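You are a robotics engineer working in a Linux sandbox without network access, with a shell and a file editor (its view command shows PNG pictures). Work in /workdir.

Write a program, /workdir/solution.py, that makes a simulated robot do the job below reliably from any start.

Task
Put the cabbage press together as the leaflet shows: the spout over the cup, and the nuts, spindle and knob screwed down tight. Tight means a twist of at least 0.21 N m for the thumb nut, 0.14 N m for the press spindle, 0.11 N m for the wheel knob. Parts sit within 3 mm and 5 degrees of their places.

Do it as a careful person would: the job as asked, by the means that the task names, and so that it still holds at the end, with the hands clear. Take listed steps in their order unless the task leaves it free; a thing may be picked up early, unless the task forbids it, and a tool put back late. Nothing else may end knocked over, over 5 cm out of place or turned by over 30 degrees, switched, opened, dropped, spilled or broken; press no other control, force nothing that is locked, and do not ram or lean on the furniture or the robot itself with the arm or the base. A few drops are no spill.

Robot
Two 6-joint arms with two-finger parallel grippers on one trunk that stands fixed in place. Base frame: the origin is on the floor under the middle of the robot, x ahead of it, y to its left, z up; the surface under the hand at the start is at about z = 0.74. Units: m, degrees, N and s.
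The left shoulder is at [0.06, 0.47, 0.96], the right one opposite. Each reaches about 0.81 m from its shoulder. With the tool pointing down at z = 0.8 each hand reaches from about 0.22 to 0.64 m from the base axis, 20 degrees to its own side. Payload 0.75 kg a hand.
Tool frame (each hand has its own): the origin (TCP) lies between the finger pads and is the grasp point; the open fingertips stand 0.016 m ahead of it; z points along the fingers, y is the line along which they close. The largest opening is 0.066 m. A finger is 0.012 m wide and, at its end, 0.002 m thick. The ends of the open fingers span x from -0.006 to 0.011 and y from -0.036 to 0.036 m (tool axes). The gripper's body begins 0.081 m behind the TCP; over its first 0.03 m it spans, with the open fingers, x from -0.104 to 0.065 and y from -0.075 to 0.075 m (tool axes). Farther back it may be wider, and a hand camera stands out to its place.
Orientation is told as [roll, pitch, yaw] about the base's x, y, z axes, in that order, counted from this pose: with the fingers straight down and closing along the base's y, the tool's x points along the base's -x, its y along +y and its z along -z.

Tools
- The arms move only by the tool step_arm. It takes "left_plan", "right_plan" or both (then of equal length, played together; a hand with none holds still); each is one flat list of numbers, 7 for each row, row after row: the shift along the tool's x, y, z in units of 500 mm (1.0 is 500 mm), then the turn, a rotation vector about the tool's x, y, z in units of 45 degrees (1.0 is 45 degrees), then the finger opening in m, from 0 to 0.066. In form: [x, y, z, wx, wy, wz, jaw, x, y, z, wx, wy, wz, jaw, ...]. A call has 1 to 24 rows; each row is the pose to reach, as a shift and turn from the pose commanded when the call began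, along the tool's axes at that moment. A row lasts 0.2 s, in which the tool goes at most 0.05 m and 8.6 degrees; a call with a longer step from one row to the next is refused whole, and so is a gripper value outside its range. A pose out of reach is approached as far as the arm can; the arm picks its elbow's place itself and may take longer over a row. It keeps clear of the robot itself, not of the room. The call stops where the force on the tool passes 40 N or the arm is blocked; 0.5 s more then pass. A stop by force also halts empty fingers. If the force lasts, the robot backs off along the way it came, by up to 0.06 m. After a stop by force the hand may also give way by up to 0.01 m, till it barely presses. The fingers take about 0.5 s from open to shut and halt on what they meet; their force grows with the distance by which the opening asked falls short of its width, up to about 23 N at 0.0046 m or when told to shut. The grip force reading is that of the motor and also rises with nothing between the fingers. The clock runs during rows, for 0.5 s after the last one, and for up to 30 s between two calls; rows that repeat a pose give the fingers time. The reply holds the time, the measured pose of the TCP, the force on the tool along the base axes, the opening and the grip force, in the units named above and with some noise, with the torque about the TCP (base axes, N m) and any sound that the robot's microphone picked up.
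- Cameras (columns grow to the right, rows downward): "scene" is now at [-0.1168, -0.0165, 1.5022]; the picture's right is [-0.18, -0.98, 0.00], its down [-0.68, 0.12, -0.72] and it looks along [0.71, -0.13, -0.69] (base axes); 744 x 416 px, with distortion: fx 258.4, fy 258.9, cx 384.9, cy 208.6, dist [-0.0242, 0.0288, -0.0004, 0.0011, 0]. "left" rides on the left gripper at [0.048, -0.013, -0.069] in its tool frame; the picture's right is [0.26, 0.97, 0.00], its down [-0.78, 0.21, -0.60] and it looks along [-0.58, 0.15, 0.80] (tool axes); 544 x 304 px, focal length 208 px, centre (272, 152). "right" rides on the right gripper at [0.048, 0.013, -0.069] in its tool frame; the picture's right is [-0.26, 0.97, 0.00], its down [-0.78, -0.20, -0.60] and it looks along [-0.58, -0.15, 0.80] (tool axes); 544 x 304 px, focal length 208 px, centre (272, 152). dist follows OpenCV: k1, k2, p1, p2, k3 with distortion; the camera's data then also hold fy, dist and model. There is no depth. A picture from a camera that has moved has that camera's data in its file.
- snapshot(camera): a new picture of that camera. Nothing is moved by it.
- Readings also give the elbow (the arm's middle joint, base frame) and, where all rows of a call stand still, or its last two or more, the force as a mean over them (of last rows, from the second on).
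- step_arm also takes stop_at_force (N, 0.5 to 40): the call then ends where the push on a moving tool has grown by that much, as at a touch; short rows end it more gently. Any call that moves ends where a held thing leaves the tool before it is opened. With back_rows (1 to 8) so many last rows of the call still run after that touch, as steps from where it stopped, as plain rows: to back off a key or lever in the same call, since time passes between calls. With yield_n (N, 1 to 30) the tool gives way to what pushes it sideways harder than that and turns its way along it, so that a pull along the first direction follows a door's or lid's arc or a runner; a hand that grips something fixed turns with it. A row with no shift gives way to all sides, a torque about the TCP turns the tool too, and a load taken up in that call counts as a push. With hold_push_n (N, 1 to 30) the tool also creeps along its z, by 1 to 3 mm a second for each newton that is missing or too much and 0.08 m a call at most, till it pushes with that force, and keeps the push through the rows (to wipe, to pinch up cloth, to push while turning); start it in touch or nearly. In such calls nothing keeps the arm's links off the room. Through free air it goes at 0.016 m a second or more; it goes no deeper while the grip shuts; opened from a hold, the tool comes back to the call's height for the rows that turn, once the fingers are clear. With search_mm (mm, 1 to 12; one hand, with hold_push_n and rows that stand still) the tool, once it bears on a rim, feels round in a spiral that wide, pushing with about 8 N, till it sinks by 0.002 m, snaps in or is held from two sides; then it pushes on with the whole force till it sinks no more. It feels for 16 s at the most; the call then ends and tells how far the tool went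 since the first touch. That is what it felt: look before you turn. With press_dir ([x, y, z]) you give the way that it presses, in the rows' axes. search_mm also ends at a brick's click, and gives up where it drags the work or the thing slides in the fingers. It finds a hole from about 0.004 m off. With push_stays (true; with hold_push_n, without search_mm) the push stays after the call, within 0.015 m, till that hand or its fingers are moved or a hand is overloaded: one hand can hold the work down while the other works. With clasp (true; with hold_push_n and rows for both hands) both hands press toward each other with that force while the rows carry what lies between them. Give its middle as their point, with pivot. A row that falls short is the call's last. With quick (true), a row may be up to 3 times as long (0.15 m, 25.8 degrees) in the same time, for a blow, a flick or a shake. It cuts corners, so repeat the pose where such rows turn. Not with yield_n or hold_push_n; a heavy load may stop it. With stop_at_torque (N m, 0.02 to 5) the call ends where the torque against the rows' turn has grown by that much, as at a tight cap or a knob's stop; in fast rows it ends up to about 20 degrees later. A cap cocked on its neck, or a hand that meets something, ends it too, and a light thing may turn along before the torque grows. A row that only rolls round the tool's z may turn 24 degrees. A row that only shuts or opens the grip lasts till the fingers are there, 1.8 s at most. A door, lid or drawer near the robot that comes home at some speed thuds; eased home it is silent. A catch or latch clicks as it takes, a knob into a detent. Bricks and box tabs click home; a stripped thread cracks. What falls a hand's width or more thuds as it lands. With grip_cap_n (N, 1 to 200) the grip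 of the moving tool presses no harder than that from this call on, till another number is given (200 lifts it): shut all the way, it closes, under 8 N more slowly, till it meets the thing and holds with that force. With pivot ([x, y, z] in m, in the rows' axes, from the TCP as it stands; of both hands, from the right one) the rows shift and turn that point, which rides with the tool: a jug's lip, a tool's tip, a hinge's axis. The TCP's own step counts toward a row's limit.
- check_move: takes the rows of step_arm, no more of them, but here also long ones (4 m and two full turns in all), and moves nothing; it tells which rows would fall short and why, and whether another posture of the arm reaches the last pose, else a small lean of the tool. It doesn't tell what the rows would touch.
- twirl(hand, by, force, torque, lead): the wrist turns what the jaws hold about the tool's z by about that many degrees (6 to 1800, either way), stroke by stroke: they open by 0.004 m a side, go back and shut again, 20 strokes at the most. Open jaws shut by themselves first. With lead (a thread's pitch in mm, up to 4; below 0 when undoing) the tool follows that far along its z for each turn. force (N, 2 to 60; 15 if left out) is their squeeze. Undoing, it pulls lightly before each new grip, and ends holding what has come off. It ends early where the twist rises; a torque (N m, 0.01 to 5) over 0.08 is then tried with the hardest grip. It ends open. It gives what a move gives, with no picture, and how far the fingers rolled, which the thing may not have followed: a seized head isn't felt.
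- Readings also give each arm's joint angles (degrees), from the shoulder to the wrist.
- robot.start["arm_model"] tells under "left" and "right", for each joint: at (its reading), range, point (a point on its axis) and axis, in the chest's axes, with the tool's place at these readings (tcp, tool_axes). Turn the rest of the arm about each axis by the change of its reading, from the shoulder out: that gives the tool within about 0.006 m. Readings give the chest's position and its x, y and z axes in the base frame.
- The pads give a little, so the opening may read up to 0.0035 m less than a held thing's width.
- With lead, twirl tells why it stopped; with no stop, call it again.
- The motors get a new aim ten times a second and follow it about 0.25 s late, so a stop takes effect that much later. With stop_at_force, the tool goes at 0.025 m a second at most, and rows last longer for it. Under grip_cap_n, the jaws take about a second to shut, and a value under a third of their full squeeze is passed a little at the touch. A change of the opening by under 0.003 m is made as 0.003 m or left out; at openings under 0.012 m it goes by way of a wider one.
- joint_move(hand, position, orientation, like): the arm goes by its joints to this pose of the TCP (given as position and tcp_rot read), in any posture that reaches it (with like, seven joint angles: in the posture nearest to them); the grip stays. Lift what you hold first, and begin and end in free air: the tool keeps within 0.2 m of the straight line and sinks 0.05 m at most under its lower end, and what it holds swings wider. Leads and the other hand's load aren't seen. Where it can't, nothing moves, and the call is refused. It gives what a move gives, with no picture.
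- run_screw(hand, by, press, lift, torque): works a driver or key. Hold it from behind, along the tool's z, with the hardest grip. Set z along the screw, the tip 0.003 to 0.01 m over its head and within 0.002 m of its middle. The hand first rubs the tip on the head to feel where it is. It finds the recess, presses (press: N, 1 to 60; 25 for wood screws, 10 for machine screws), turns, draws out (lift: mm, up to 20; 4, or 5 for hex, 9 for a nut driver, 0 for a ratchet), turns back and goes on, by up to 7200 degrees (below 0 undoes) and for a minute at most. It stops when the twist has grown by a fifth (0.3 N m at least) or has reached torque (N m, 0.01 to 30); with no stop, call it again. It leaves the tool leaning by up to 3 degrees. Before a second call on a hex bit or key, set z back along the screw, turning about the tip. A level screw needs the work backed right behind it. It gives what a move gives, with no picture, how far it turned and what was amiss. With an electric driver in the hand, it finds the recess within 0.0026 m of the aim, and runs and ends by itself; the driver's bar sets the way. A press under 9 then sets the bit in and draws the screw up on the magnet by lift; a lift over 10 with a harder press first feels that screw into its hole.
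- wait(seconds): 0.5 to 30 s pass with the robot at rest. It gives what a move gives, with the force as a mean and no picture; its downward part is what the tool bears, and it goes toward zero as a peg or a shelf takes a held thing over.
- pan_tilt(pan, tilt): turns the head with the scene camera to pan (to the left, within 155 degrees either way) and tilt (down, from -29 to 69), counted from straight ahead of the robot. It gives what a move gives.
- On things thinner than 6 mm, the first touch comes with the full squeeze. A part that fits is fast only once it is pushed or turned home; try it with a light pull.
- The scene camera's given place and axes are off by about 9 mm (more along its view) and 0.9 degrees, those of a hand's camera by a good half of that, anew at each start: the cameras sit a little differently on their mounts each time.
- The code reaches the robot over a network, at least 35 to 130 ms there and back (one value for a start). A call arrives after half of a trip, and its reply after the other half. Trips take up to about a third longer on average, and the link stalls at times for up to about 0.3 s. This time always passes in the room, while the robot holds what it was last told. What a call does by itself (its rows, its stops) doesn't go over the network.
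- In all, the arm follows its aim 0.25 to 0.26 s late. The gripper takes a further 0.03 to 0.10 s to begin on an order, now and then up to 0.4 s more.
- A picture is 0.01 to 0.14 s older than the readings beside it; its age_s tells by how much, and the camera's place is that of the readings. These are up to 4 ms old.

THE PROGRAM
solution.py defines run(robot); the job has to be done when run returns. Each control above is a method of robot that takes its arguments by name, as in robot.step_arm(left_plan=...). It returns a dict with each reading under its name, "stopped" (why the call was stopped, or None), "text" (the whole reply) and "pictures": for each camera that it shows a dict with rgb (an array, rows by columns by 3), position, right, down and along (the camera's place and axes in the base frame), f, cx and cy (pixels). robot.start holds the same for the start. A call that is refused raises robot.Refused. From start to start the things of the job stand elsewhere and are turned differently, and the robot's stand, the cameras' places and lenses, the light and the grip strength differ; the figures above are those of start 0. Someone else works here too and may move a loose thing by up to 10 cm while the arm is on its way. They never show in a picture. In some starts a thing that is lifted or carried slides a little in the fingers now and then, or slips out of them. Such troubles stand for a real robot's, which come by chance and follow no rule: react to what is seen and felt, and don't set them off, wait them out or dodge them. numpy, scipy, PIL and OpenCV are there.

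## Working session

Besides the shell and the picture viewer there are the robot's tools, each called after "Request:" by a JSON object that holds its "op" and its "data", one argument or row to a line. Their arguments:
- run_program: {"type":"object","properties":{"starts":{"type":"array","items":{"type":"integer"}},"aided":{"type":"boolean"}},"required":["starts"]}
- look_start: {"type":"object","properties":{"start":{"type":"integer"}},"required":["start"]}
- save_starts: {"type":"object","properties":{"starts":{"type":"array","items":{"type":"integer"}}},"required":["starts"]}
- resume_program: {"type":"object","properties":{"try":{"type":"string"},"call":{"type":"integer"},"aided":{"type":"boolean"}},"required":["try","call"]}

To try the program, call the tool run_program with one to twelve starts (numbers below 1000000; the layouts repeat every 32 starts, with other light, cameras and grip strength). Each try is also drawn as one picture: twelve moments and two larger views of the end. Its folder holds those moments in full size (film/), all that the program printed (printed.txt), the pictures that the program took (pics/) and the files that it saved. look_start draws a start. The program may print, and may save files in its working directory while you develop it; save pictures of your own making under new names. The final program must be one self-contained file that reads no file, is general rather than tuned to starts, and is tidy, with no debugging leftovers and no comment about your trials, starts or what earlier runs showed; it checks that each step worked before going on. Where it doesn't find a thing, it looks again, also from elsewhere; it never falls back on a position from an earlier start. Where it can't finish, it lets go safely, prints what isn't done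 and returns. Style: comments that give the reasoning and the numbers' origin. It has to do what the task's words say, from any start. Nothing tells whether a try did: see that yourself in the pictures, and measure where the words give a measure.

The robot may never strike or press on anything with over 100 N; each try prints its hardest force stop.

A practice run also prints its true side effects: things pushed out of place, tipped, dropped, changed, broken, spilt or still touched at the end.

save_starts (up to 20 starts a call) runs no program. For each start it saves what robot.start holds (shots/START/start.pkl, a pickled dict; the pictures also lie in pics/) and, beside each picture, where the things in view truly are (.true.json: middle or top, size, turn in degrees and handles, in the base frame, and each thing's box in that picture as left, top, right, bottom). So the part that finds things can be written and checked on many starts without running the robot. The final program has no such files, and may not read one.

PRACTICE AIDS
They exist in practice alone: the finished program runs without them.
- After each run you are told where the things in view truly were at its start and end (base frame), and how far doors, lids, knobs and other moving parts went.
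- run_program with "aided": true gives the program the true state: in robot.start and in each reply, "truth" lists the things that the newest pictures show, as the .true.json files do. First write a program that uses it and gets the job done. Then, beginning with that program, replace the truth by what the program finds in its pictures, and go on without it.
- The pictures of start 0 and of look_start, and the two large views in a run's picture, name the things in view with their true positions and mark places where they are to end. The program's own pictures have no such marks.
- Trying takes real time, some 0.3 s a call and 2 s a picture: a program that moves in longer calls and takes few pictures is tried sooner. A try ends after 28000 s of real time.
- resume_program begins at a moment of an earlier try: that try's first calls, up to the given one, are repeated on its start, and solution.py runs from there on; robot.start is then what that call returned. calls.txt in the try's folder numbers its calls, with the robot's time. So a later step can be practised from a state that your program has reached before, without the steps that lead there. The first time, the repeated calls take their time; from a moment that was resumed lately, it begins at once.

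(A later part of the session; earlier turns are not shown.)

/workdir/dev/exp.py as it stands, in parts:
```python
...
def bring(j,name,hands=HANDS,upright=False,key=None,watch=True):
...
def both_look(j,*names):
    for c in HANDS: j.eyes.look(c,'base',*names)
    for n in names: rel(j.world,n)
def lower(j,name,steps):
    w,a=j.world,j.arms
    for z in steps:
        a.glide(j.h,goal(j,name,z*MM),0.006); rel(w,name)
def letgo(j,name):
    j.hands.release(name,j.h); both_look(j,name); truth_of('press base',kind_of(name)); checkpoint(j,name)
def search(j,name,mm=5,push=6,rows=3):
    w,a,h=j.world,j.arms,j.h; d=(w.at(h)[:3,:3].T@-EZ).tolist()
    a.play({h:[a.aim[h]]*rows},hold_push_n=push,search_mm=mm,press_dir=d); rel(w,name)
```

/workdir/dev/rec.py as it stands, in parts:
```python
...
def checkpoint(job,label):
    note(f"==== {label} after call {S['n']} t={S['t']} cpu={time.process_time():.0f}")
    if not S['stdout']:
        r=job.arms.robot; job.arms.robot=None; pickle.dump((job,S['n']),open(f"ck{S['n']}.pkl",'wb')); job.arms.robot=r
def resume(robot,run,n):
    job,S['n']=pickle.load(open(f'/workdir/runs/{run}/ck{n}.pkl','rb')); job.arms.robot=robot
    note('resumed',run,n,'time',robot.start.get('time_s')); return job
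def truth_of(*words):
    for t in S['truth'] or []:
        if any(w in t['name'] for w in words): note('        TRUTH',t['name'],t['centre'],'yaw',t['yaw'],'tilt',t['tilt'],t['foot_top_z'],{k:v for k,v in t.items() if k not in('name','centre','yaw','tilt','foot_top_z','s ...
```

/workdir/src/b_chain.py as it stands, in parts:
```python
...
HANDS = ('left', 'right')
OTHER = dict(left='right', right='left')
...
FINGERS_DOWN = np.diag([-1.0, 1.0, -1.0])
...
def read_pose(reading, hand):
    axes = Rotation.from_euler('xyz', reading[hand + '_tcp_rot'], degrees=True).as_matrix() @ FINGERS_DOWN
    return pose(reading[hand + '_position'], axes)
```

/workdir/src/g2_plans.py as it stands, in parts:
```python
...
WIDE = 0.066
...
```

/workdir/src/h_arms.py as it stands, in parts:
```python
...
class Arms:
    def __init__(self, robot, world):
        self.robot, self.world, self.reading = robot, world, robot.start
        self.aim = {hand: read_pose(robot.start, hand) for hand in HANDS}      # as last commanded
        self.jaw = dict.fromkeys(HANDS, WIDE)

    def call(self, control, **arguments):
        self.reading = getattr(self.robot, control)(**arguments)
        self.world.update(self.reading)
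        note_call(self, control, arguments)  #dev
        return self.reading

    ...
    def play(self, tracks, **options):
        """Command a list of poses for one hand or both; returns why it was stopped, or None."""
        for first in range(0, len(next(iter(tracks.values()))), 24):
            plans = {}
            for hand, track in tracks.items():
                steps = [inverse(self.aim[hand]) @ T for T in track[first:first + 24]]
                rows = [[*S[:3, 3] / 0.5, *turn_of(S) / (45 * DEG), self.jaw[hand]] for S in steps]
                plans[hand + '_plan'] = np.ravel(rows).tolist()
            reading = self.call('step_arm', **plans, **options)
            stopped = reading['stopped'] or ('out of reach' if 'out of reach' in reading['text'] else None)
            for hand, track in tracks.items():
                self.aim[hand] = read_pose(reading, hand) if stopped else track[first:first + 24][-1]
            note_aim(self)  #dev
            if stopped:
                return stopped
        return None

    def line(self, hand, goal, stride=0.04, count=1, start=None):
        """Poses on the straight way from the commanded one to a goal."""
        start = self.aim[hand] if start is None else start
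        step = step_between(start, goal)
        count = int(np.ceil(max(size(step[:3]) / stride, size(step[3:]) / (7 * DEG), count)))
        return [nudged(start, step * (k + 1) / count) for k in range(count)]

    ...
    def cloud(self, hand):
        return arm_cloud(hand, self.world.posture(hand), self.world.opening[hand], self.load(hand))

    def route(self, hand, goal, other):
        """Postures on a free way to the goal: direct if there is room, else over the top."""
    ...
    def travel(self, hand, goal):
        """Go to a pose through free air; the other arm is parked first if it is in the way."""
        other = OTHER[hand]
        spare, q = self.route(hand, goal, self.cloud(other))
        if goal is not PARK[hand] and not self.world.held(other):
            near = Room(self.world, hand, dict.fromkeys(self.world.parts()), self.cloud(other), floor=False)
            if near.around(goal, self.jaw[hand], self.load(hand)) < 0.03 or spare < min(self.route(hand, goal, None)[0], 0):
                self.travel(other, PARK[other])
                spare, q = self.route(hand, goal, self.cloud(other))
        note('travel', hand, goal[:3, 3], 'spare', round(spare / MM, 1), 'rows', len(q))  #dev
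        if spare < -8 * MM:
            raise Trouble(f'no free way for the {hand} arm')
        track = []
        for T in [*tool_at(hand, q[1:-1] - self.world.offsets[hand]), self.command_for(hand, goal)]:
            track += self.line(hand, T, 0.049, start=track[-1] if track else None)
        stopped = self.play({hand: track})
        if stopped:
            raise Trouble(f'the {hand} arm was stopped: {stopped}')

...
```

```bash
cd /workdir; cat dev/exp.py dev/rec.py dev/lg.sh dev/show.py dev/showfit.py dev/t2.py dev/lay.py dev/bench.py dev/t4.py
```

```text
import sys; sys.path[:0]=['/workdir/dev','/workdir/src']
from rec import *
from j_skills import *
from t2 import fill,merged
class Job:
    def __init__(s,robot):
        s.world=World(robot.start); s.arms=Arms(robot,s.world); s.eyes=Eyes(s.arms); s.hands=Hands(s.arms,s.eyes)
def setup(robot):
    j=Job(robot); w,a,e=j.world,j.arms,j.eyes
    for h in HANDS:
        a.play({h:a.line(h,shifted(a.aim[h],max(1.06-a.aim[h][2,3],0)*EZ))}); a.play({h:a.line(h,PARK[h])})
    a.call('pan_tilt',pan=0,tilt=50); e.picture('scene'); tr=merged(S['truth'],robot.start['truth']); fill(w,tr); j.truth0=tr
    b=w.at('base')[:3,3]; w.add('leaflet',standing(b[0]+0.14,b[1]),doubt(10,2))
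    for h in HANDS:
        hd=heading_to(h,b)
        for far,slant,da in((.33,35,0),(.27,45,-45),(.27,45,45),(.22,25,0),(.25,60,0)):
            if e.face(h,b+0.05*EZ,far,slant*DEG,hd+da*DEG):
                pic=e.picture(h)
                for n in ['base']+[n for n in w.parts() if n not in('base','leaflet')]+([h] if far>.26 else []): e.fit(h,pic,n)
        a.travel(h,PARK[h])
        note(h,(w.offsets[h]/DEG).round(1),(np.sqrt(np.diag(w.cov)[w.rows[h+' offsets']])/DEG).round(2),w.poses[h+' camera'][:3,3]/MM)
    checkpoint(j,'calibrated'); return j
SEAT=dict(cup=(-77.5,0,13.8,None),pan=(0,0,40,(180,)),basket=(0,0,50,None),plunger=(0,0,55,None),beam=(0,0,133.4,(90,-90)),spindle=(0,0,116.4,None),wheel=(0,0,166.4,None),knob=(0,0,180.4,None))
SEAT.update({'sleeve 1':(0,85,12.4,None),'sleeve 2':(0,-85,12.4,None),'nut 1':(0,85,149.4,None),'nut 2':(0,-85,149.4,None)})
ENTRY=dict(cup=6,pan=7,basket=6,plunger=57,sleeve=155,beam=34,nut=18,spindle=33,wheel=32,knob=18)
def seats(w,name,key=None):
    x,y,z,al=SEAT[key or name]; return [w.at('base')@pose(np.array([x,y,z])*MM,turn(a*DEG*EZ)) for a in al or range(0,360,15)]
def rel(w,name):
    T=inverse(w.at('base'))@w.at(name); sd=np.sqrt(np.diag(w.spread(name,'base')))
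    note('   REL',name,(T[:3,3]/MM).round(1),'yaw',round(yaw_of(T)/DEG,1),'lean',(T[:2,2]/DEG).round(1),'sd',(sd/([MM]*3+[DEG]*3)).round(1))
def bring(j,name,hands=HANDS,upright=False,key=None,watch=True):
    w,a,e=j.world,j.arms,j.eyes; k=kind_of(name); entry=ENTRY[k]*MM
    m=best_move(Stop(w,name,w.at(name),.04),Stop(w,name,seats(w,name,key),entry+.025,upright),hands); h=m.hand
    note('MOVE',name,h,m.cost); j.seat=inverse(w.at('base'))@m.goal; j.h=h
    j.hands.take(name,h,m.grip,.04)
    note('   in hand',(step_between(inverse(m.grip),w.poses[name])/([MM]*3+[DEG]*3)).round(1))
    a.travel(h,goal(j,name,entry+.025)); w.loosen(name,w.play(name,(.3,.1,.3),(.7,.7,.3)))
    if watch: e.face(OTHER[h],(w.at('base')@j.seat)[:3,3]+entry*EZ,.2,60*DEG)
    for up in (.015,.006):
        for c in HANDS if watch else [h]: e.look(c,'base',name)
        rel(w,name); note('   in hand',(step_between(inverse(m.grip),w.poses[name])/([MM]*3+[DEG]*3)).round(1)); a.settle(h,goal(j,name,entry+up),w.poses[name][:3,3])
    return h
def goal(j,name,height):
    w=j.world; return shifted(w.at('base')@j.seat,height*EZ)@inverse(w.poses[name])
def both_look(j,*names):
    for c in HANDS: j.eyes.look(c,'base',*names)
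    for n in names: rel(j.world,n)
def lower(j,name,steps):
    w,a=j.world,j.arms
    for z in steps:
        a.glide(j.h,goal(j,name,z*MM),0.006); rel(w,name)
def letgo(j,name):
    j.hands.release(name,j.h); both_look(j,name); truth_of('press base',kind_of(name)); checkpoint(j,name)
def search(j,name,mm=5,push=6,rows=3):
    w,a,h=j.world,j.arms,j.h; d=(w.at(h)[:3,:3].T@-EZ).tolist()
    a.play({h:[a.aim[h]]*rows},hold_push_n=push,search_mm=mm,press_dir=d); rel(w,name)
import sys; sys.path[:0]=['/workdir/dev','/workdir/src']
import pickle,copy,time,os,numpy as np
np.set_printoptions(precision=3,suppress=True,linewidth=200)
_f=None; S=dict(n=0,t=0.,stdout=not os.getcwd().startswith('/workdir/runs'),quiet=False,truth=None)
def note(*a):
    global _f
    if S['quiet']: return
    if S['stdout']: return print(*a)
    if _f is None: _f=open('log.txt','a')
    print(*a,file=_f,flush=True)
log=note
def note_call(arms,control,args):
    r=arms.reading; S['n']+=1; S['t']=r.get('time_s',0); hs=[h for h in('left','right') if h+'_plan' in args or args.get('hand')==h]
    o={k:(np.round(v,3).tolist() if isinstance(v,(list,float)) else v) for k,v in args.items() if not k.endswith('_plan') and k!='hand'}
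    s=' '.join(f"{h[0].upper()} n={len(args.get(h+'_plan',[]))//7} p={(arms.world.at(h)[:3,3]*1000).round(1)} F={r[h+'_ft_force']} w={r[h+'_gripper_width']*1000:.1f}/{r[h+'_gripper_force']}" for h in hs)
    if not S['stdout']:
        if control=='step_arm': S['pending']=(S['n'],hs,dict(arms.world.joints),{h:arms.world.held(h) for h in hs},bool(r['stopped']) or len(o)>0,{h:r[h+'_ft_force'] for h in hs})
    extra=[l for l in r['text'].split('\n') if l.strip() and not l.startswith(('time_s','left_','right_','chest','head','left joints','right joints'))]
    note(f"      #{S['n']} t={S['t']} {control if control!='step_arm' else ''} {s} {o or ''} {'STOP '+r['stopped'] if r['stopped'] else ''} {' | '.join(extra)}")
def note_aim(arms):
    if not S['stdout']: pickle.dump((*S['pending'],dict(arms.aim)),open('lag.pkl','ab'))
def note_picture(world,camera,reply):
    S['n']+=1; S['truth']=reply.get('truth'); shot=reply['pictures'][camera]
    if not S['stdout']:
        import cv2
        w=copy.copy(world); w.cov=w.cov.astype(np.float32); os.makedirs('w',exist_ok=True)
        pickle.dump((w,camera,{k:v for k,v in shot.items() if k!='rgb'},S['truth']),open(f"w/{S['n']}.pkl",'wb'))
        cv2.imwrite(f"w/{S['n']}.png",shot['rgb'][...,::-1])
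    note(f"      #{S['n']} picture {camera}")
def note_fit(fit,found):
    if found is None: return note(f"        fit {fit.name}: out of sight")
    s=fit.step/([1e-3]*3+[np.pi/180]*3)
    note(f"        fit {fit.name}: {'ok ' if found else 'NO '} q={fit.quality:.2f} n={fit.count} sur={fit.surprise:.0f} step={s.round(1)}")
def checkpoint(job,label):
    note(f"==== {label} after call {S['n']} t={S['t']} cpu={time.process_time():.0f}")
    if not S['stdout']:
        r=job.arms.robot; job.arms.robot=None; pickle.dump((job,S['n']),open(f"ck{S['n']}.pkl",'wb')); job.arms.robot=r
def resume(robot,run,n):
    job,S['n']=pickle.load(open(f'/workdir/runs/{run}/ck{n}.pkl','rb')); job.arms.robot=robot
    note('resumed',run,n,'time',robot.start.get('time_s')); return job
def truth_of(*words):
    for t in S['truth'] or []:
        if any(w in t['name'] for w in words): note('        TRUTH',t['name'],t['centre'],'yaw',t['yaw'],'tilt',t['tilt'],t['foot_top_z'],{k:v for k,v in t.items() if k not in('name','centre','yaw','tilt','foot_top_z','size','box')} or '')
#!/bin/bash
# lg.sh RUN [from-pattern] : short log
f=$(ls -d /workdir/runs/$1*/log.txt | head -1)
awk -v p="${2:-.}" '$0~p{f=1} f' $f | grep -vE "${3:-^ +settle|fit base: ok|picture|^travel}" | sed -E 's/ +/ /g; s/t=[0-9.]+ //; s/ w=[0-9.]+\/0\.[0-9]//' | cut -c1-${4:-170}
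"""show.py RUN N [N...] : draws the model (as the filter had it before the picture, or after fits with -f) over pictures"""
import sys,glob; sys.path[:0]=['/workdir/dev','/workdir/src']
from rec import *
from i_eyes import *
from mont import mont,up
def rundir(r): return sorted(glob.glob(f'/workdir/runs/{r}*'))[0]
def load(run,n):
    d=rundir(run); w,cam,shot,truth=pickle.load(open(f'{d}/w/{n}.pkl','rb')); w.cov=w.cov.astype(float)
    shot['rgb']=cv2.imread(f'{d}/w/{n}.png')[...,::-1].copy(); return w,cam,shot,truth
def overlay(w,cam,shot,s=2,names=None,im=None):
    pic=Picture(shot); im=up(shot['rgb'],s) if im is None else im
    for n in names if names is not None else w.parts()+list(HANDS):
        e=Edges(pic,w.at(cam+' camera'),w.solids(n),w.scenery(cam+' camera',n),4)
        for u in e.at: cv2.circle(im,tuple(((u+0.5)*s-0.5).round().astype(int)),1,(255,0,255) if n not in HANDS else (0,255,255),-1)
    return im
if __name__=='__main__':
    a=[x for x in sys.argv[1:] if not x.startswith('-')]; ims=[]; s=1.5 if len(a)>3 else 2
    for n in a[1:]:
        w,cam,shot,_=load(a[0],n)
        im=up(shot['rgb'],s) if '-r' in sys.argv or cam+' camera' not in w.poses else overlay(w,cam,shot,s)
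        cv2.putText(im,f'{n} {cam}',(4,16),0,.55,(255,255,0),2); ims.append(im)
    mont(ims,min(2,len(ims)))
"""showfit.py RUN N:name[,name] ... : runs the fits and colours edges by weight (magenta good, blue poor)"""
from show import *
ims=[]; args=[a for a in sys.argv[2:] if not a.startswith('-')]; s=1.5 if len(args)>2 else 2
for a in args:
    n,names=a.split(':'); run=sys.argv[1]
    if '/' in n: run,n=n.split('/')
    w,cam,shot,_=load(run,n); pic=Picture(shot,white_balance(shot['rgb'])); im=up(shot['rgb'],s); t=f'{n} {cam}'
    for name in names.split(','):
        name=name.replace('_',' '); f=Fit(w,cam+' camera',pic,name,w.leeway(name) if '-w' in sys.argv else np.zeros((6,6))).run()
        if f.count:
            e,off,wt=f.shown; t+=f' {name} {f.quality:.2f}'
            for u,x in zip(e.at,wt): cv2.circle(im,tuple(((u+0.5)*s-0.5).round().astype(int)),1,(255,0,255) if x>.25 else (0,128,255),-1)
    cv2.putText(im,t,(4,16),0,.55,(255,255,0),2); ims.append(im)
mont(ims,min(2,len(ims)))
import sys; sys.path[:0]=['/workdir/dev','/workdir/src']
from f_sight import *
from proto import balance,drawe,mont,up
import geo,pickle,time
NAMES={'press base':'base','juice cup':'cup','juice pan':'pan','slatted press basket':'basket','press plunger':'plunger','column sleeve':'sleeve','cross beam':'beam','hand wheel':'wheel','thumb nut':'nut','wheel knob':'knob','peg board':'board','press spindle':'spindle'}
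def tpose(t):
    n=t['name']; x,y,z=t['centre']; a=t['yaw']*DEG
    if n=='press base': return standing(x,y,a+np.pi/2)@pose((0.026,0,0))
    if n=='juice pan': return standing(x,y,a)@pose((0,0.0095,0))@pose(axes=turn(-np.pi/2*EZ))
    return standing(x,y,a,t['foot_top_z'][0])
def fill(w,truths,sd=3):
    for t in truths:
        n=NAMES.get(t['name'])
        if n in(None,'spindle'): continue
        if n in('nut','sleeve'): n+=' 2' if n+' 1' in w.poses else ' 1'
        w.add(n,tpose(t),doubt(np.array([sd,sd,.2]),np.array([.1,.1,sd/2])))
if __name__=='__main__':
  run=sys.argv[1]; L=pickle.load(open(f'runs/{run}/log.pkl','rb')); st=pickle.load(open(f"shots/{int(run.split('start')[1])%32}/start.pkl",'rb'))
  w=World(st); fill(w,geo.truths(run)); t0=time.time()
  for k,(what,r,c) in enumerate(L):
    if 'left_position' in r: w.update(r)
    if what[0]=='snap' and what[1]!='scene' and what[2]!='leaflet':
        p=r['pictures'][what[1]]; pic=Picture(p,balance(p)); o=''
        for n in ['base']+[n for n in w.parts() if n!='base']:
            f=Fit(w,what[1]+' camera',pic,n).run()
            if f.count:
                o+=f' {n[:4]} {f.quality:.2f}/{f.surprise:.0f}'
                if f.quality>0.35: f.absorb()
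        if k%8==0 or k<12: print(k,what[1],o)
  print(time.time()-t0)
  for h in HANDS: print(h,(w.offsets[h]/DEG).round(1),(np.sqrt(np.diag(w.cov)[w.rows[h+' offsets']])/DEG).round(2),w.poses[h+' camera'][:3,3]/MM,np.sqrt(np.diag(w.cov)[w.rows[h+' camera']])[:3]/MM)
  w2=World(st); fill(w2,geo.truths(run))
  for n in w.parts(): print(n,(step_between(w2.at(n),w.at(n))/([MM]*3+[DEG]*3))[[0,1,5]].round(1),end='; ')
def merged(*lists):
    out={}
    for l in lists:
        for t in l:
            if t['name'] in NAMES and not any(u['name']==t['name'] and size(np.subtract(u['centre'],t['centre']))<0.01 for u in out.values()): out[len(out)]=t
    out=list(out.values())
    if not any(t['name']=='peg board' for t in out):
        sl=sorted([t for t in out if t['name']=='column sleeve'],key=lambda t:t['centre'][1]); a=sl[0]['yaw']*DEG
        out.append(dict(name='peg board',centre=np.array(sl[0]['centre'])+0.005*np.array([np.cos(a),np.sin(a),0]),yaw=sl[0]['yaw'],foot_top_z=[0.74]))
    return out
import json,numpy as np,cv2,sys
def things(s):
    th={}
    for c in ['scene','left','right']:
        try: d=json.load(open(f'/workdir/shots/{s}/pics/000_{c}.true.json'))
        except: continue
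        for t in d['things']: th[(t['name'],tuple(t['centre']))]=t
    return list(th.values())
if __name__=='__main__':
    S=330; W=int(1.0*S);H=int(0.62*S); M=np.full((H*7,W*5,3),255,np.uint8)
    col={'juice cup':(200,200,0),'juice pan':(120,120,120),'slatted press basket':(40,100,160),'press plunger':(80,160,220),'column sleeve':(0,0,0),'cross beam':(0,140,0),'hand wheel':(0,0,220),'thumb nut':(0,190,230),'press spindle':(255,0,255),'wheel knob':(0,0,0),'press base':(0,140,0),'peg board':(80,160,220),'press leaflet':(255,150,150)}
    for s in range(32):
        im=M[s//5*H:s//5*H+H,s%5*W:s%5*W+W]; P=lambda x,y:(int((0.6-y)*S),int((0.82-x)*S))
        for sy in(.47,-.47): cv2.circle(im,P(.06,sy),int(.6*S),(255,200,150),1)
        for t in things(s):
            n=t['name']; x,y,z=t['centre']; a=np.radians(t['yaw']); u=np.array([np.cos(a),np.sin(a)]); v=u[::-1]*[-1,1]; c=np.array([x,y]); w,d,h=t['size']
            if n in('cross beam','press base','peg board','press leaflet'): cv2.polylines(im,[np.array([P(*(c+i*u*w/2+j*v*d/2)) for i,j in((1,1),(1,-1),(-1,-1),(-1,1))])],True,col[n],1)
            else: cv2.circle(im,P(x,y),int(w/2*S),col.get(n,(220,220,220)),-1 if w<.05 else 2)
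        cv2.putText(im,str(s),(3,14),0,.5,(0,0,0)); cv2.rectangle(im,(0,0),(W-1,H-1),(0,0,0),1)
    cv2.imwrite('/workdir/v/a.png',M)
"""positives (as logged) and negatives (displaced 4 cm, wide search) for the fit quality"""
from show import *
import collections
R=collections.defaultdict(lambda:([],[])); rng=np.random.default_rng(0); S['quiet']=True
for run in sys.argv[1:]:
    fs=sorted(int(os.path.basename(f)[:-4]) for f in glob.glob(rundir(run)+'/w/*.pkl'))
    for n in fs[::2]:
        w,cam,shot,_=load(run,n)
        if cam=='scene': continue
        pic=Picture(shot,white_balance(shot['rgb']))
        for name in w.parts():
            if name=='leaflet': continue
            f=Fit(w,cam+' camera',pic,name).run()
            if f.count<25: continue
            R[kind_of(name)][0].append(f.quality)
            if rng.random()<.3 and w.parents[name] is None:
                T=w.poses[name]; a=rng.uniform(0,7); w.poses[name]=shifted(T,.05*np.array([np.cos(a),np.sin(a),0]))
                f=Fit(w,cam+' camera',pic,name,w.leeway(name)).run(); w.poses[name]=T
                if f.count>=25: R[kind_of(name)][1].append(f.quality)
for k,(p,n) in R.items(): print(f'{k:8}',len(p),np.percentile(p,[0,5,25,50,100]).round(2),len(n),np.percentile(n or [0],[50,90,100]).round(2))
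import sys; sys.path[:0]=['/workdir/dev','/workdir/src']
from rec import *
from i_eyes import *
from t2 import fill,merged
import lay
s=int(sys.argv[1]); st=pickle.load(open(f'/workdir/shots/{s}/start.pkl','rb')); w=World(st); fill(w,merged(lay.things(s)))
B=w.at('base'); P=lambda x,y,z,a=0: B@pose(np.array([x,y,z])*MM,turn(a*DEG*EZ))
al=range(0,360,15)
for n,ps,r0,r1,upr in [('cup',[P(-78,0,12.4,a) for a in al[:1]],.03,.03,0),('pan',[P(0,0,45.6,180)],.03,.03,0),('basket',[P(0,0,53.6)],.03,.04,0),('plunger',[P(0,0,58.9)],.03,.07,0),('sleeve 1',[P(0,85,12.4)],.04,.165,0),('sleeve 2',[P(0,-85,12.4)],.04,.165,0),('beam',[P(0,0,133.4,a) for a in(90,-90)],.03,.05,0)]:
    if n not in('pan','beam'): ps=[ps[0]@pose(axes=turn(a*DEG*EZ)) for a in al]
    t=time.time(); m=best_move(Stop(w,n,w.at(n),r0),Stop(w,n,ps,r1))
    if m is None: print(n,'none'); w.poses[n]=ps[0]; continue
    T0,T1=w.at(n)@m.grip,m.goal@m.grip
    print(n,m.hand,round(m.cost,2),'tilt',np.degrees(np.arccos(-T0[2,2])).round(),(joints_for(m.hand,T0)[0]/DEG).round(),(joints_for(m.hand,T1)[0]/DEG).round(),round(time.time()-t,2))
    w.poses[n]=m.goal
```

Request:
{"op": "resume_program", "data": {
  "try": "019_start7",
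  "call": 177,
  "aided": true
}}

```text
start 7: the program ran to its end; ended at 289 s after 29 calls; force stops 0; side effects: cp column0 is still touched; picture: runs/023_start7/film.png
truly, at the start (base frame, m): juice cup middle [0.356, 0.288, 0.753], turned 63.0 degrees; juice pan middle [0.335, 0.474, 0.755], turned -17.0 degrees; slatted press basket middle [0.497, 0.325, 0.771], turned 174.0 degrees; press plunger middle [0.276, -0.071, 0.772], turned -90.0 degrees; column sleeve middle [0.506, -0.073, 0.812], turned -83.0 degrees; column sleeve middle [0.513, -0.128, 0.812], turned -83.0 degrees; cross beam middle [0.367, -0.142, 0.748], turned -93.0 degrees; hand wheel middle [0.269, -0.186, 0.747], turned -107.0 degrees; thumb nut middle [0.559, 0.132, 0.747], turned 41.0 degrees; thumb nut middle [0.244, 0.024, 0.747], turned -93.0 degrees; press spindle middle [0.593, -0.195, 0.753], turned 23.0 degrees; wheel knob middle [0.266, 0.339, 0.751], turned 47.0 degrees; press base middle [0.419, 0.11, 0.823], turned -90.0 degrees; peg board middle [0.514, -0.133, 0.758], turned -83.0 degrees; press leaflet middle [0.706, 0.134, 0.873], turned -91.0 degrees; red dip pot middle [0.52, 0.57, 0.762], turned -90.0 degrees
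truly, at the end (base frame, m): juice cup middle [0.368, 0.11, 0.767], turned 45.0 degrees; juice pan middle [0.435, 0.11, 0.795], turned -90.0 degrees; slatted press basket middle [0.445, 0.11, 0.821], turned 91.0 degrees; press plunger middle [0.446, 0.108, 0.827], turned -60.0 degrees; column sleeve middle [0.446, 0.196, 0.902], turned -150.0 degrees; column sleeve middle [0.513, -0.126, 0.812], turned -83.0 degrees; cross beam middle [0.367, -0.142, 0.748], turned -93.0 degrees; hand wheel middle [0.269, -0.186, 0.747], turned -107.0 degrees; thumb nut middle [0.559, 0.132, 0.747], turned 41.0 degrees; thumb nut middle [0.244, 0.024, 0.747], turned -93.0 degrees; press spindle middle [0.593, -0.195, 0.753], turned 23.0 degrees; wheel knob middle [0.266, 0.339, 0.751], turned 47.0 degrees; press base middle [0.419, 0.11, 0.823], turned -90.0 degrees; press leaflet middle [0.706, 0.134, 0.873], turned -91.0 degrees; peg board middle [0.514, -0.131, 0.758], turned -83.0 degrees; red dip pot middle [0.52, 0.57, 0.762], turned -90.0 degrees
```

```bash
cd /workdir; bash dev/lg.sh 023 . 'NOTHING' 330
```

```text
resumed 019_start7 177 time 227.6
MOVE sleeve 1 left 2.343209101906295
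travel right [ 0.29 -0.4 1.06] spare 2.0 rows 18
 #178 R n=17 p=[ 284.6 -401.3 1056.8] F=[-5.8, -0.6, -3.9] 
travel left [ 0.497 -0.062 0.897] spare 0.3 rows 28
 #179 L n=24 p=[485. 27.2 935.5] F=[-5.9, 8.5, -1.0] 
 #180 L n=23 p=[501.5 -60.5 899.7] F=[2.0, -0.6, 3.1] 
 #181 picture left
 fit sleeve 1: ok q=0.77 n=61 sur=2 step=[ 1. -0.5 0.6 0. -0.1 -0. ]
 settle left [ 1.2 -6.1 -21.4] 0.5
 #182 L n=2 p=[502.9 -66.1 876. ] F=[-8.5, 13.1, 1.5] 
 settle left [-0.6 -0.4 1.8] 0.5
 #183 picture left
 fit sleeve 1: ok q=0.80 n=64 sur=1 step=[ 0.3 -0. 0.7 -0.1 -0.1 -0. ]
 settle left [ 4.8 -4.5 -16.4] 0.6
 #184 L n=2 p=[507.7 -70.2 856.6] F=[-8.6, 15.1, 1.8] 
 settle left [-0. -0.4 2.4] 0.8
 #185 picture left
 fit sleeve 1: ok q=0.74 n=66 sur=0 step=[ 0.1 -0.1 0.2 0.1 -0. -0. ]
 #186 L n=1 p=[509.1 -71.3 857.2] F=[-3.5, 5.6, 1.9] w=18.6/33.0 
 #187 L n=4 p=[508.7 -70.7 884.4] F=[0.2, -1.8, -6.9] w=18.6/32.8 
 #188 picture left
 fit sleeve 1: ok q=0.85 n=49 sur=2 step=[ 1.9 -1.3 0.6 -0.6 -0.6 -0. ]
 in hand [ 2.6 0.7 -1.1 -0.5 1.2 -0.1]
travel left [0.448 0.197 1.037] spare 0.8 rows 41
 #189 L n=24 p=[519.5 17.5 930.3] F=[14.5, -16.6, 0.4] w=18.6/33.3 
 #190 L n=24 p=[500.6 106.1 962.9] F=[15.0, -10.6, 0.6] w=18.6/32.5 
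 #191 L n=24 p=[ 461.1 181.1 1014.9] F=[13.2, -6.1, -0.3] w=18.6/33.2 
 #192 L n=5 p=[ 451.1 194.5 1028.4] F=[13.6, -5.5, 1.4] w=18.6/32.9 
travel right [0.403 0.116 0.981] spare 20.0 rows 17
 #193 R n=16 p=[402.1 113.6 981.3] F=[-5.8, -9.6, -0.2] 
 #194 picture left
 fit base: ok q=0.96 n=91 sur=2 step=[ 1.8 -0.5 0.2 -0.1 -0.3 0.3]
 fit sleeve 1: ok q=0.69 n=42 sur=9 step=[ 0.3 -0.1 0.2 -0.9 0.6 -0. ]
 #195 picture right
 fit base: ok q=1.04 n=147 sur=3 step=[-1.4 -1.2 -0.4 -0.4 0.1 -0. ]
 fit sleeve 1: ok q=1.13 n=49 sur=5 step=[-0.2 -1. -1.6 -0.6 -0.3 0.2]
 REL sleeve 1 [ 1.8 83.2 183.2] yaw -165.4 lean [0.9 0.4] sd [0.7 0.6 0.5 0.4 0.4 1.9]
 in hand [ 3. -0.3 -0.6 -0.1 2.1 0.1]
 settle left [-1.2 1.9 -0.8] 1.1
 #196 L n=1 p=[ 447.3 196. 1028.8] F=[4.6, -2.3, -1.9] w=17.4/32.8 
 settle left [ 3. 0.2 -1.4] 1.8
 #197 L n=1 p=[ 448.5 197.7 1026.6] F=[13.5, -4.6, 1.5] w=17.4/32.8 
 settle left [-1. -1.8 0.8] 0.1
 #198 L n=1 p=[ 447.5 196.1 1026.4] F=[9.7, -3.4, 0.1] w=17.4/33.5 
 settle left [-0.2 -0.1 1. ] 0.2
 #199 picture left
 fit base: ok q=0.95 n=90 sur=0 step=[ 0. 0.1 -0. 0.1 -0.1 0.1]
 fit sleeve 1: ok q=0.69 n=43 sur=3 step=[ 0.1 0.1 0.1 -0.3 0.4 -0.2]
 #200 picture right
 fit base: ok q=0.77 n=147 sur=1 step=[ 0.2 0. 0.2 -0. -0.2 0.2]
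 fit sleeve 1: ok q=1.07 n=48 sur=2 step=[ 0.2 0.3 0.4 -0.1 -0.1 0. ]
 REL sleeve 1 [ 1.1 85.3 181.7] yaw -165.4 lean [0.1 0.3] sd [0.6 0.6 0.5 0.3 0.3 1.8]
 in hand [ 3. -0.4 -0.8 -0.2 2.2 0.3]
 settle left [-0.4 -0.1 -8.3] 0.5
 #201 L n=1 p=[ 447.4 195.7 1020.6] F=[12.5, -4.4, 0.7] w=17.4/32.9 
 settle left [-0.6 -0. -2.3] 0.3
 #202 picture left
 fit base: ok q=0.93 n=90 sur=0 step=[-0.1 -0.1 0.1 -0. 0. 0.1]
 fit sleeve 1: ok q=0.69 n=43 sur=1 step=[ 0.1 0.1 0.1 -0.1 0.2 -0.1]
 #203 picture right
 fit base: ok q=0.83 n=142 sur=1 step=[-0. 0.1 0. -0.1 -0. 0.1]
 fit sleeve 1: ok q=1.09 n=53 sur=0 step=[-0.1 0. -0.2 -0. 0. 0. ]
 REL sleeve 1 [ 1.4 85.2 175.5] yaw -165.4 lean [-0.1 0. ] sd [0.5 0.5 0.4 0.3 0.3 1.8]
==== over rod after call 203 cpu=3
 TRUTH column sleeve [0.446, 0.196, 0.973] yaw -151.0 tilt 0 [0.913, 1.034] 
 TRUTH column sleeve [0.513, -0.126, 0.812] yaw -83.0 tilt 0 [0.752, 0.873] 
 TRUTH press base [0.419, 0.11, 0.823] yaw -90.0 tilt 0 [0.74, 0.907] 
 #204 L n=3 p=[446.6 195.6 949.5] F=[-2.8, -1.3, 1.8] w=17.4/33.0 {'hold_push_n': 6, 'search_mm': 5, 'press_dir': [-0.61, 0.005, 0.792]} 
 REL sleeve 1 [ 2.5 84.9 104.7] yaw -165.3 lean [-1.2 0.1] sd [0.7 0.7 0.6 0.3 0.3 1.8]
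 #205 picture left
 fit base: ok q=0.82 n=46 sur=1 step=[ 0.3 0.3 -0.1 0.1 -0. 0.2]
 fit sleeve 1: ok q=0.70 n=41 sur=4 step=[ 0. -0. 0.1 -0.3 0.5 -0.2]
 #206 picture right
 fit base: ok q=0.93 n=109 sur=3 step=[ 0.1 0.4 -0.1 -0.1 0.1 0. ]
 fit sleeve 1: ok q=1.00 n=85 sur=4 step=[-0.6 0.5 -0.5 0.1 0.1 0.1]
 REL sleeve 1 [ 1.8 85.2 104.3] yaw -165.5 lean [-1. 0.1] sd [0.5 0.4 0.4 0.3 0.2 1.8]
 TRUTH column sleeve [0.446, 0.196, 0.902] yaw -150.0 tilt 1 [0.842, 0.963] 
 TRUTH column sleeve [0.513, -0.126, 0.812] yaw -83.0 tilt 0 [0.752, 0.873] 
 TRUTH press base [0.419, 0.11, 0.823] yaw -90.0 tilt 0 [0.74, 0.907] 
```

View /workdir/runs/023_start7/film.png

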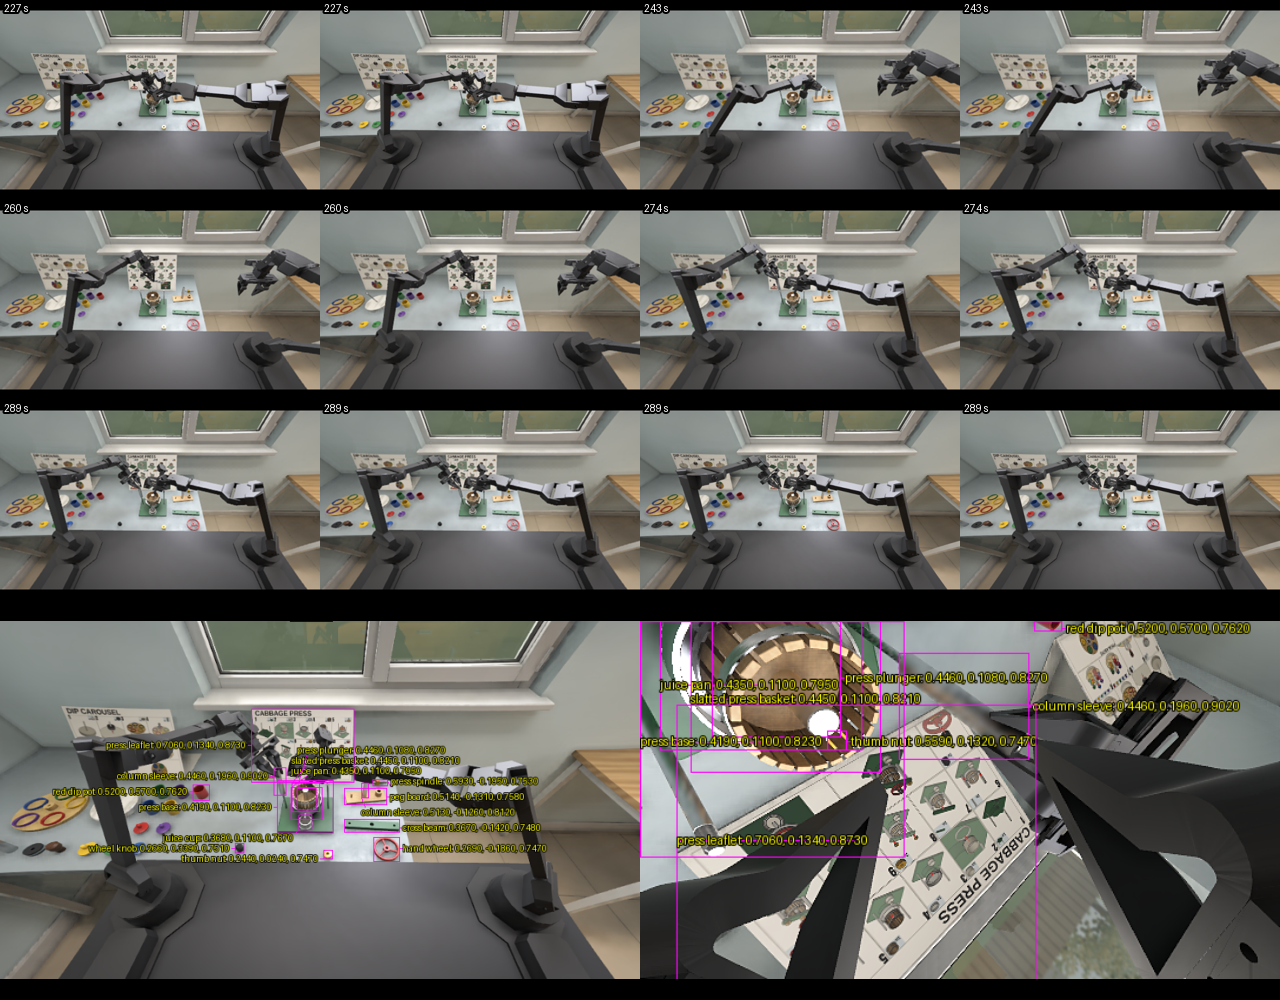

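```bash
cd /workdir; cat > solution.py <<'E'
import sys; sys.path.insert(0,'/workdir/dev')
from exp import *
def run(robot):
    j=resume(robot,'023_start7',203)
    name='sleeve 1'
    lower(j,name,(140,100,60,20,3)); both_look(j,name); search(j,name,2,5); both_look(j,name); truth_of('sleeve'); letgo(j,name)
    name='sleeve 2'; bring(j,name); both_look(j,name); truth_of('sleeve','base')
    search(j,name); lower(j,name,(60,20,3)); search(j,name,2,5); letgo(j,name)
    name='beam'; bring(j,name); both_look(j,name); truth_of('beam','base'); checkpoint(j,'beam over')
    search(j,name); both_look(j,name); truth_of('beam','base'); checkpoint(j,'beam searched')
E
```

```text
(no output)
```

Request:
{"op": "resume_program", "data": {
  "try": "023_start7",
  "call": 203,
  "aided": true
}}

```text
start 7: the program crashed; ended at 344 s after 39 calls; force stops 0; side effects: cp column1 is still touched; picture: runs/024_start7/film.png
truly, at the start (base frame, m): juice cup middle [0.356, 0.288, 0.753], turned 63.0 degrees; juice pan middle [0.335, 0.474, 0.755], turned -17.0 degrees; slatted press basket middle [0.497, 0.325, 0.771], turned 174.0 degrees; press plunger middle [0.276, -0.071, 0.772], turned -90.0 degrees; column sleeve middle [0.506, -0.073, 0.812], turned -83.0 degrees; column sleeve middle [0.513, -0.128, 0.812], turned -83.0 degrees; cross beam middle [0.367, -0.142, 0.748], turned -93.0 degrees; hand wheel middle [0.269, -0.186, 0.747], turned -107.0 degrees; thumb nut middle [0.559, 0.132, 0.747], turned 41.0 degrees; thumb nut middle [0.244, 0.024, 0.747], turned -93.0 degrees; press spindle middle [0.593, -0.195, 0.753], turned 23.0 degrees; wheel knob middle [0.266, 0.339, 0.751], turned 47.0 degrees; press base middle [0.419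, 0.11, 0.823], turned -90.0 degrees; peg board middle [0.514, -0.133, 0.758], turned -83.0 degrees; press leaflet middle [0.706, 0.134, 0.873], turned -91.0 degrees; red dip pot middle [0.52, 0.57, 0.762], turned -90.0 degrees
truly, at the end (base frame, m): juice cup middle [0.368, 0.11, 0.767], turned 45.0 degrees; juice pan middle [0.435, 0.11, 0.795], turned -90.0 degrees; slatted press basket middle [0.445, 0.11, 0.821], turned 91.0 degrees; press plunger middle [0.446, 0.108, 0.827], turned -60.0 degrees; column sleeve middle [0.445, 0.195, 0.814], turned -147.0 degrees; column sleeve middle [0.444, 0.024, 0.904], turned -45.0 degrees; cross beam middle [0.367, -0.142, 0.748], turned -93.0 degrees; hand wheel middle [0.269, -0.186, 0.747], turned -107.0 degrees; thumb nut middle [0.559, 0.132, 0.747], turned 41.0 degrees; thumb nut middle [0.244, 0.024, 0.747], turned -93.0 degrees; press spindle middle [0.593, -0.195, 0.753], turned 23.0 degrees; wheel knob middle [0.266, 0.339, 0.751], turned 47.0 degrees; press base middle [0.419, 0.11, 0.823], turned -90.0 degrees; peg board middle [0.511, -0.132, 0.758], turned -82.0 degrees; press leaflet middle [0.706, 0.134, 0.873], turned -91.0 degrees
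Traceback (most recent call last):
  File "solution.py", line 8, in run
    search(j,name); lower(j,name,(60,20,3)); search(j,name,2,5); letgo(j,name)
                    ~~~~~^^^^^^^^^^^^^^^^^^
  File "/workdir/dev/exp.py", line 51, in lower
    a.glide(j.h,goal(j,name,z*MM),0.006); rel(w,name)
    ~~~~~~~^^^^^^^^^^^^^^^^^^^^^^^^^^^^^
  File "/workdir/src/h_arms.py", line 142, in glide
    return self.play({hand: self.line(hand, tool_at(hand, end + lead), stride, start=tool_at(hand, q + lead))}, **options)
           ~~~~~~~~~^^^^^^^^^^^^^^^^^^^^^^^^^^^^^^^^^^^^^^^^^^^^^^^^^^^^^^^^^^^^^^^^^^^^^^^^^^^^^^^^^^^^^^^^^^^^^^^^^^^^^^
  File "/workdir/src/h_arms.py", line 65, in play
    reading = self.call('step_arm', **plans, **options)
  File "/workdir/src/h_arms.py", line 47, in call
    self.reading = getattr(self.robot, control)(**arguments)
                   ~~~~~~~~~~~~~~~~~~~~~~~~~~~~^^^^^^^^^^^^^
Refused: row 1 steps farther than a row can; nothing moved
```

```bash
cd /workdir; bash dev/lg.sh 024 . '^ +settle|fit base: ok|picture' 250
```

```text
resumed 023_start7 203 time 275.9
 #204 L n=4 p=[446.5 194.3 997. ] F=[1.1, -1.6, 2.4] w=17.4/32.9 
 REL sleeve 1 [ 0.5 83.8 152.2] yaw -165.4 lean [-0.1 0. ] sd [0.6 0.6 0.5 0.3 0.3 1.8]
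 #205 L n=7 p=[446.7 194.6 957.1] F=[1.0, -0.9, 3.5] w=17.4/33.3 
 REL sleeve 1 [ 0.3 84.1 112.3] yaw -165.0 lean [0. 0.] sd [0.7 0.7 0.6 0.3 0.3 1.8]
 #206 L n=7 p=[446.7 195.1 917.3] F=[-3.5, 0.7, 1.7] w=17.4/33.2 
 REL sleeve 1 [-0.1 84.4 72.4] yaw -165.0 lean [0.1 0.1] sd [0.8 0.8 0.6 0.3 0.3 1.8]
 #207 L n=7 p=[446.5 195.3 878.3] F=[1.6, -1.2, 2.6] w=17.4/33.7 
 REL sleeve 1 [-0.5 84.3 33.5] yaw -164.8 lean [0.2 0.2] sd [0.8 0.8 0.7 0.3 0.3 1.8]
 #208 L n=3 p=[446.9 195. 861.6] F=[0.8, -0.3, 4.3] w=17.4/33.4 
 REL sleeve 1 [-0.3 84. 16.7] yaw -164.5 lean [0.2 0.2] sd [0.8 0.8 0.7 0.3 0.3 1.8]
 fit sleeve 1: ok q=0.70 n=33 sur=1 step=[ 0. 0. 0. -0.2 0.2 -0.1]
 fit sleeve 1: ok q=0.98 n=42 sur=1 step=[-0.2 0. -0.4 0. -0.2 0.1]
 REL sleeve 1 [-0.6 83.9 16.3] yaw -164.6 lean [0.3 0.3] sd [0.5 0.5 0.4 0.3 0.2 1.8]
 #211 L n=3 p=[447. 195.1 859.9] F=[4.7, -0.5, 8.9] w=17.4/33.3 {'hold_push_n': 5, 'search_mm': 2, 'press_dir': [-0.615, 0.002, 0.788]} the left tool went since the first touch: [0.0002, -0.0003, -0.0012]
 REL sleeve 1 [-0. 82.2 15. ] yaw -164.2 lean [0.1 1.3] sd [0.5 0.5 0.4 0.3 0.3 1.8]
 fit sleeve 1: ok q=0.65 n=34 sur=0 step=[ 0. -0. 0. 0. 0.1 -0. ]
 fit sleeve 1: ok q=0.88 n=41 sur=0 step=[-0.1 0.2 0.1 0.1 0.2 -0. ]
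 REL sleeve 1 [-0.1 82.2 15. ] yaw -164.3 lean [0.3 1.3] sd [0.4 0.4 0.4 0.2 0.2 1.8]
 TRUTH column sleeve [0.446, 0.195, 0.814] yaw -147.0 tilt 0 [0.754, 0.875] 
 TRUTH column sleeve [0.513, -0.126, 0.812] yaw -83.0 tilt 0 [0.752, 0.873] 
 #214 L n=1 p=[447. 196.7 856.4] F=[0.1, 0.2, 2.1] 
 #215 L n=4 p=[452.9 210.4 889. ] F=[-0.2, -0.1, -4.7] 
 fit sleeve 1: ok q=0.63 n=52 sur=0 step=[-0. 0.1 0.4 0.1 0.1 -0. ]
 fit sleeve 1: ok q=1.06 n=57 sur=1 step=[-0.7 0.7 -0. 0.1 0.2 0. ]
 REL sleeve 1 [-0.7 82.9 15.3] yaw -164.3 lean [0.6 1.1] sd [0.8 0.8 0.6 0.4 0.4 2.1]
 TRUTH column sleeve [0.445, 0.195, 0.814] yaw -147.0 tilt 0 [0.754, 0.875] 
 TRUTH column sleeve [0.513, -0.126, 0.812] yaw -83.0 tilt 0 [0.752, 0.873] 
 TRUTH press base [0.419, 0.11, 0.823] yaw -90.0 tilt 0 [0.74, 0.907] 
==== sleeve 1 after call 217 cpu=2
MOVE sleeve 2 right 1.0965113419949242
travel right [ 0.505 -0.128 0.898] spare 5.3 rows 11
 #218 R n=10 p=[ 504.7 -125. 904.3] F=[1.8, 1.2, 4.0] 
 fit sleeve 2: ok q=1.15 n=93 sur=6 step=[-0.2 2.2 0.6 0.1 -0.1 -0. ]
 #220 R n=3 p=[ 508.5 -124.1 881.7] F=[1.9, 2.4, 3.7] 
 #221 R n=1 p=[ 509.2 -126.6 877.8] F=[-2.6, -2.4, 2.3] 
 fit sleeve 2: ok q=1.04 n=110 sur=3 step=[ 0.1 0.6 0.5 -0.1 0. 0. ]
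 #223 R n=2 p=[ 514.4 -125. 860.3] F=[-8.8, -8.2, 1.1] 
 fit sleeve 2: ok q=0.99 n=118 sur=1 step=[ 0.1 0.3 0.2 0. 0. -0. ]
 #225 R n=1 p=[ 515.4 -125.5 860.3] F=[-8.1, -7.0, 1.2] w=19.0/33.1 
 #226 R n=4 p=[ 513. -126.1 896.8] F=[0.0, -0.3, -6.4] w=19.0/33.1 
 fit sleeve 2: ok q=1.12 n=108 sur=0 step=[ 0.7 -0.1 0.1 -0. -0.4 0. ]
 in hand [ 0. -1. 0.7 0.2 -0.4 -0.7]
travel right [0.447 0.024 1.041] spare 0.3 rows 10
 #228 R n=12 p=[ 447. 22.7 1040. ] F=[-12.5, -16.0, -7.8] w=19.0/32.7 
travel left [0.415 0.097 0.997] spare 2.0 rows 16
 #229 L n=24 p=[422.5 108.7 978.2] F=[7.0, -4.8, -1.0] 
 #230 L n=2 p=[418. 100.6 985.9] F=[8.3, -6.8, 0.6] 
 fit sleeve 2: ok q=1.53 n=25 sur=1 step=[-1.2 -1.3 0.1 -0.5 0.4 -0. ]
 fit base: out of sight
 fit sleeve 2: ok q=1.24 n=110 sur=1 step=[ 0. 0.6 0.1 0.5 -0.2 0.1]
 REL sleeve 2 [ -0.9 -86.8 192.3] yaw -45.4 lean [0.6 0.1] sd [0.6 0.6 0.5 0.3 0.4 1.9]
 in hand [ 0.6 -0.7 0.2 0. -0.2 -0.7]
 #233 R n=1 p=[ 448.4 23.8 1030.3] F=[11.3, 14.3, 3.7] w=19.0/32.8 
 #234 R n=1 p=[ 447.6 23.6 1025.6] F=[14.0, 18.3, 3.4] w=19.0/32.9 
 #235 R n=1 p=[ 448. 25.2 1030.9] F=[8.4, 10.7, 1.0] w=19.0/33.2 
 fit sleeve 2: ok q=1.61 n=30 sur=4 step=[ 0.8 0.3 0.3 -0. -0. 0. ]
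 fit base: out of sight
 fit sleeve 2: ok q=1.18 n=110 sur=0 step=[ 0.1 0.1 0. 0.1 -0.2 -0. ]
 REL sleeve 2 [ 1.7 -84. 183.1] yaw -44.8 lean [-0.2 -0.1] sd [0.6 0.6 0.5 0.3 0.3 1.9]
 in hand [ 0.4 -0.7 0.3 0.1 -0.4 -0.7]
 #238 R n=1 p=[ 446.9 25.1 1021.6] F=[14.2, 15.7, 2.2] w=19.0/33.1 
 fit sleeve 2: ok q=1.60 n=38 sur=0 step=[-0.1 -0.1 -0.2 -0.1 0.1 -0. ]
 fit base: out of sight
 fit sleeve 2: ok q=1.24 n=110 sur=0 step=[ 0.1 0.1 0. 0.1 -0.1 -0. ]
 REL sleeve 2 [ -0.2 -84.2 173.5] yaw -45.2 lean [-0. -0.1] sd [0.5 0.5 0.5 0.3 0.3 1.9]
 TRUTH column sleeve [0.445, 0.195, 0.814] yaw -147.0 tilt 0 [0.754, 0.875] 
 TRUTH column sleeve [0.444, 0.025, 0.973] yaw -45.0 tilt 0 [0.913, 1.034] 
 TRUTH press base [0.419, 0.11, 0.823] yaw -90.0 tilt 0 [0.74, 0.907] 
 #241 R n=3 p=[445.7 22.8 952.3] F=[6.0, 6.2, -0.2] w=19.0/33.3 {'hold_push_n': 6, 'search_mm': 5, 'press_dir': [0.499, -0.006, 0.867]} 
 REL sleeve 2 [ -0.2 -85.3 104.4] yaw -45.3 lean [-0.8 -0.8] sd [0.7 0.7 0.6 0.3 0.3 1.9]
```

```bash
cd /workdir; python - <<'E'
import re
p='src/h_arms.py'; s=open(p).read()
s=s.replace("""        self.jaw = dict.fromkeys(HANDS, WIDE)
""","""        self.jaw, self.adrift = dict.fromkeys(HANDS, WIDE), set()
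""")
s=s.replace("""                self.aim[hand] = read_pose(reading, hand) if stopped else track[first:first + 24][-1]
""","""                self.aim[hand] = track[first:first + 24][-1]
                if stopped or 'hold_push_n' in options:
                    self.lose_aim(hand)
""")
s=s.replace("""    def line(self, hand""","""    def lose_aim(self, hand):
        \"\"\"The robot has changed the commanded pose by itself; it lies near the measured one.\"\"\"
        self.aim[hand] = read_pose(self.reading, hand)
        self.adrift.add(hand)

    def regain_aim(self, hand):
        \"\"\"Rows count from the commanded pose, so it has to be known: a joint move on the spot sets it.\"\"\"
        if hand in self.adrift:
            self.call('joint_move', hand=hand, position=self.aim[hand][:3, 3].tolist(),
                      orientation=Rotation.from_matrix(self.aim[hand][:3, :3] @ FINGERS_DOWN).as_euler('xyz', degrees=True).tolist(),
                      like=list(self.reading[hand + '_joint angles']))
            self.adrift.remove(hand)

    def line(self, hand""")
s=s.replace("""        other = OTHER[hand]
        spare, q = self.route(hand, goal, self.cloud(other))
""","""        other = OTHER[hand]
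        self.regain_aim(hand)
        spare, q = self.route(hand, goal, self.cloud(other))
""")
open(p,'w').write(s)
p='dev/rec.py'; s=open(p).read()
s=s.replace("job.arms.robot=robot\n","job.arms.robot=robot\n    if not hasattr(job.arms,'adrift'): job.arms.adrift=set()\n")
open(p,'w').write(s)
p='src/d_shapes.py'; s=open(p).read()
open(p,'w').write(s)
p='dev/exp.py'; s=open(p).read()
s=s.replace("(0,85,12.4,None)","(0,85,14,None)").replace("(0,-85,12.4,None)","(0,-85,14,None)").replace("beam=(0,0,133.4","beam=(0,0,135").replace("sleeve=155","sleeve=153").replace("beam=34","beam=32").replace("149.4","151").replace("nut=18","nut=16")
open(p,'w').write(s)
E
cat > solution.py <<'E'
import sys; sys.path.insert(0,'/workdir/dev')
from exp import *
def run(robot):
    j=resume(robot,'024_start7',217); j.arms.adrift.add('left')
    name='sleeve 2'; bring(j,name); both_look(j,name); truth_of('sleeve','base')
    search(j,name); lower(j,name,(60,20,3)); search(j,name,2,5); letgo(j,name)
    name='beam'; bring(j,name); both_look(j,name); truth_of('beam','base'); checkpoint(j,'beam over')
    search(j,name); both_look(j,name); truth_of('beam','base'); checkpoint(j,'beam searched')
E
```

```text
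(no output)
```

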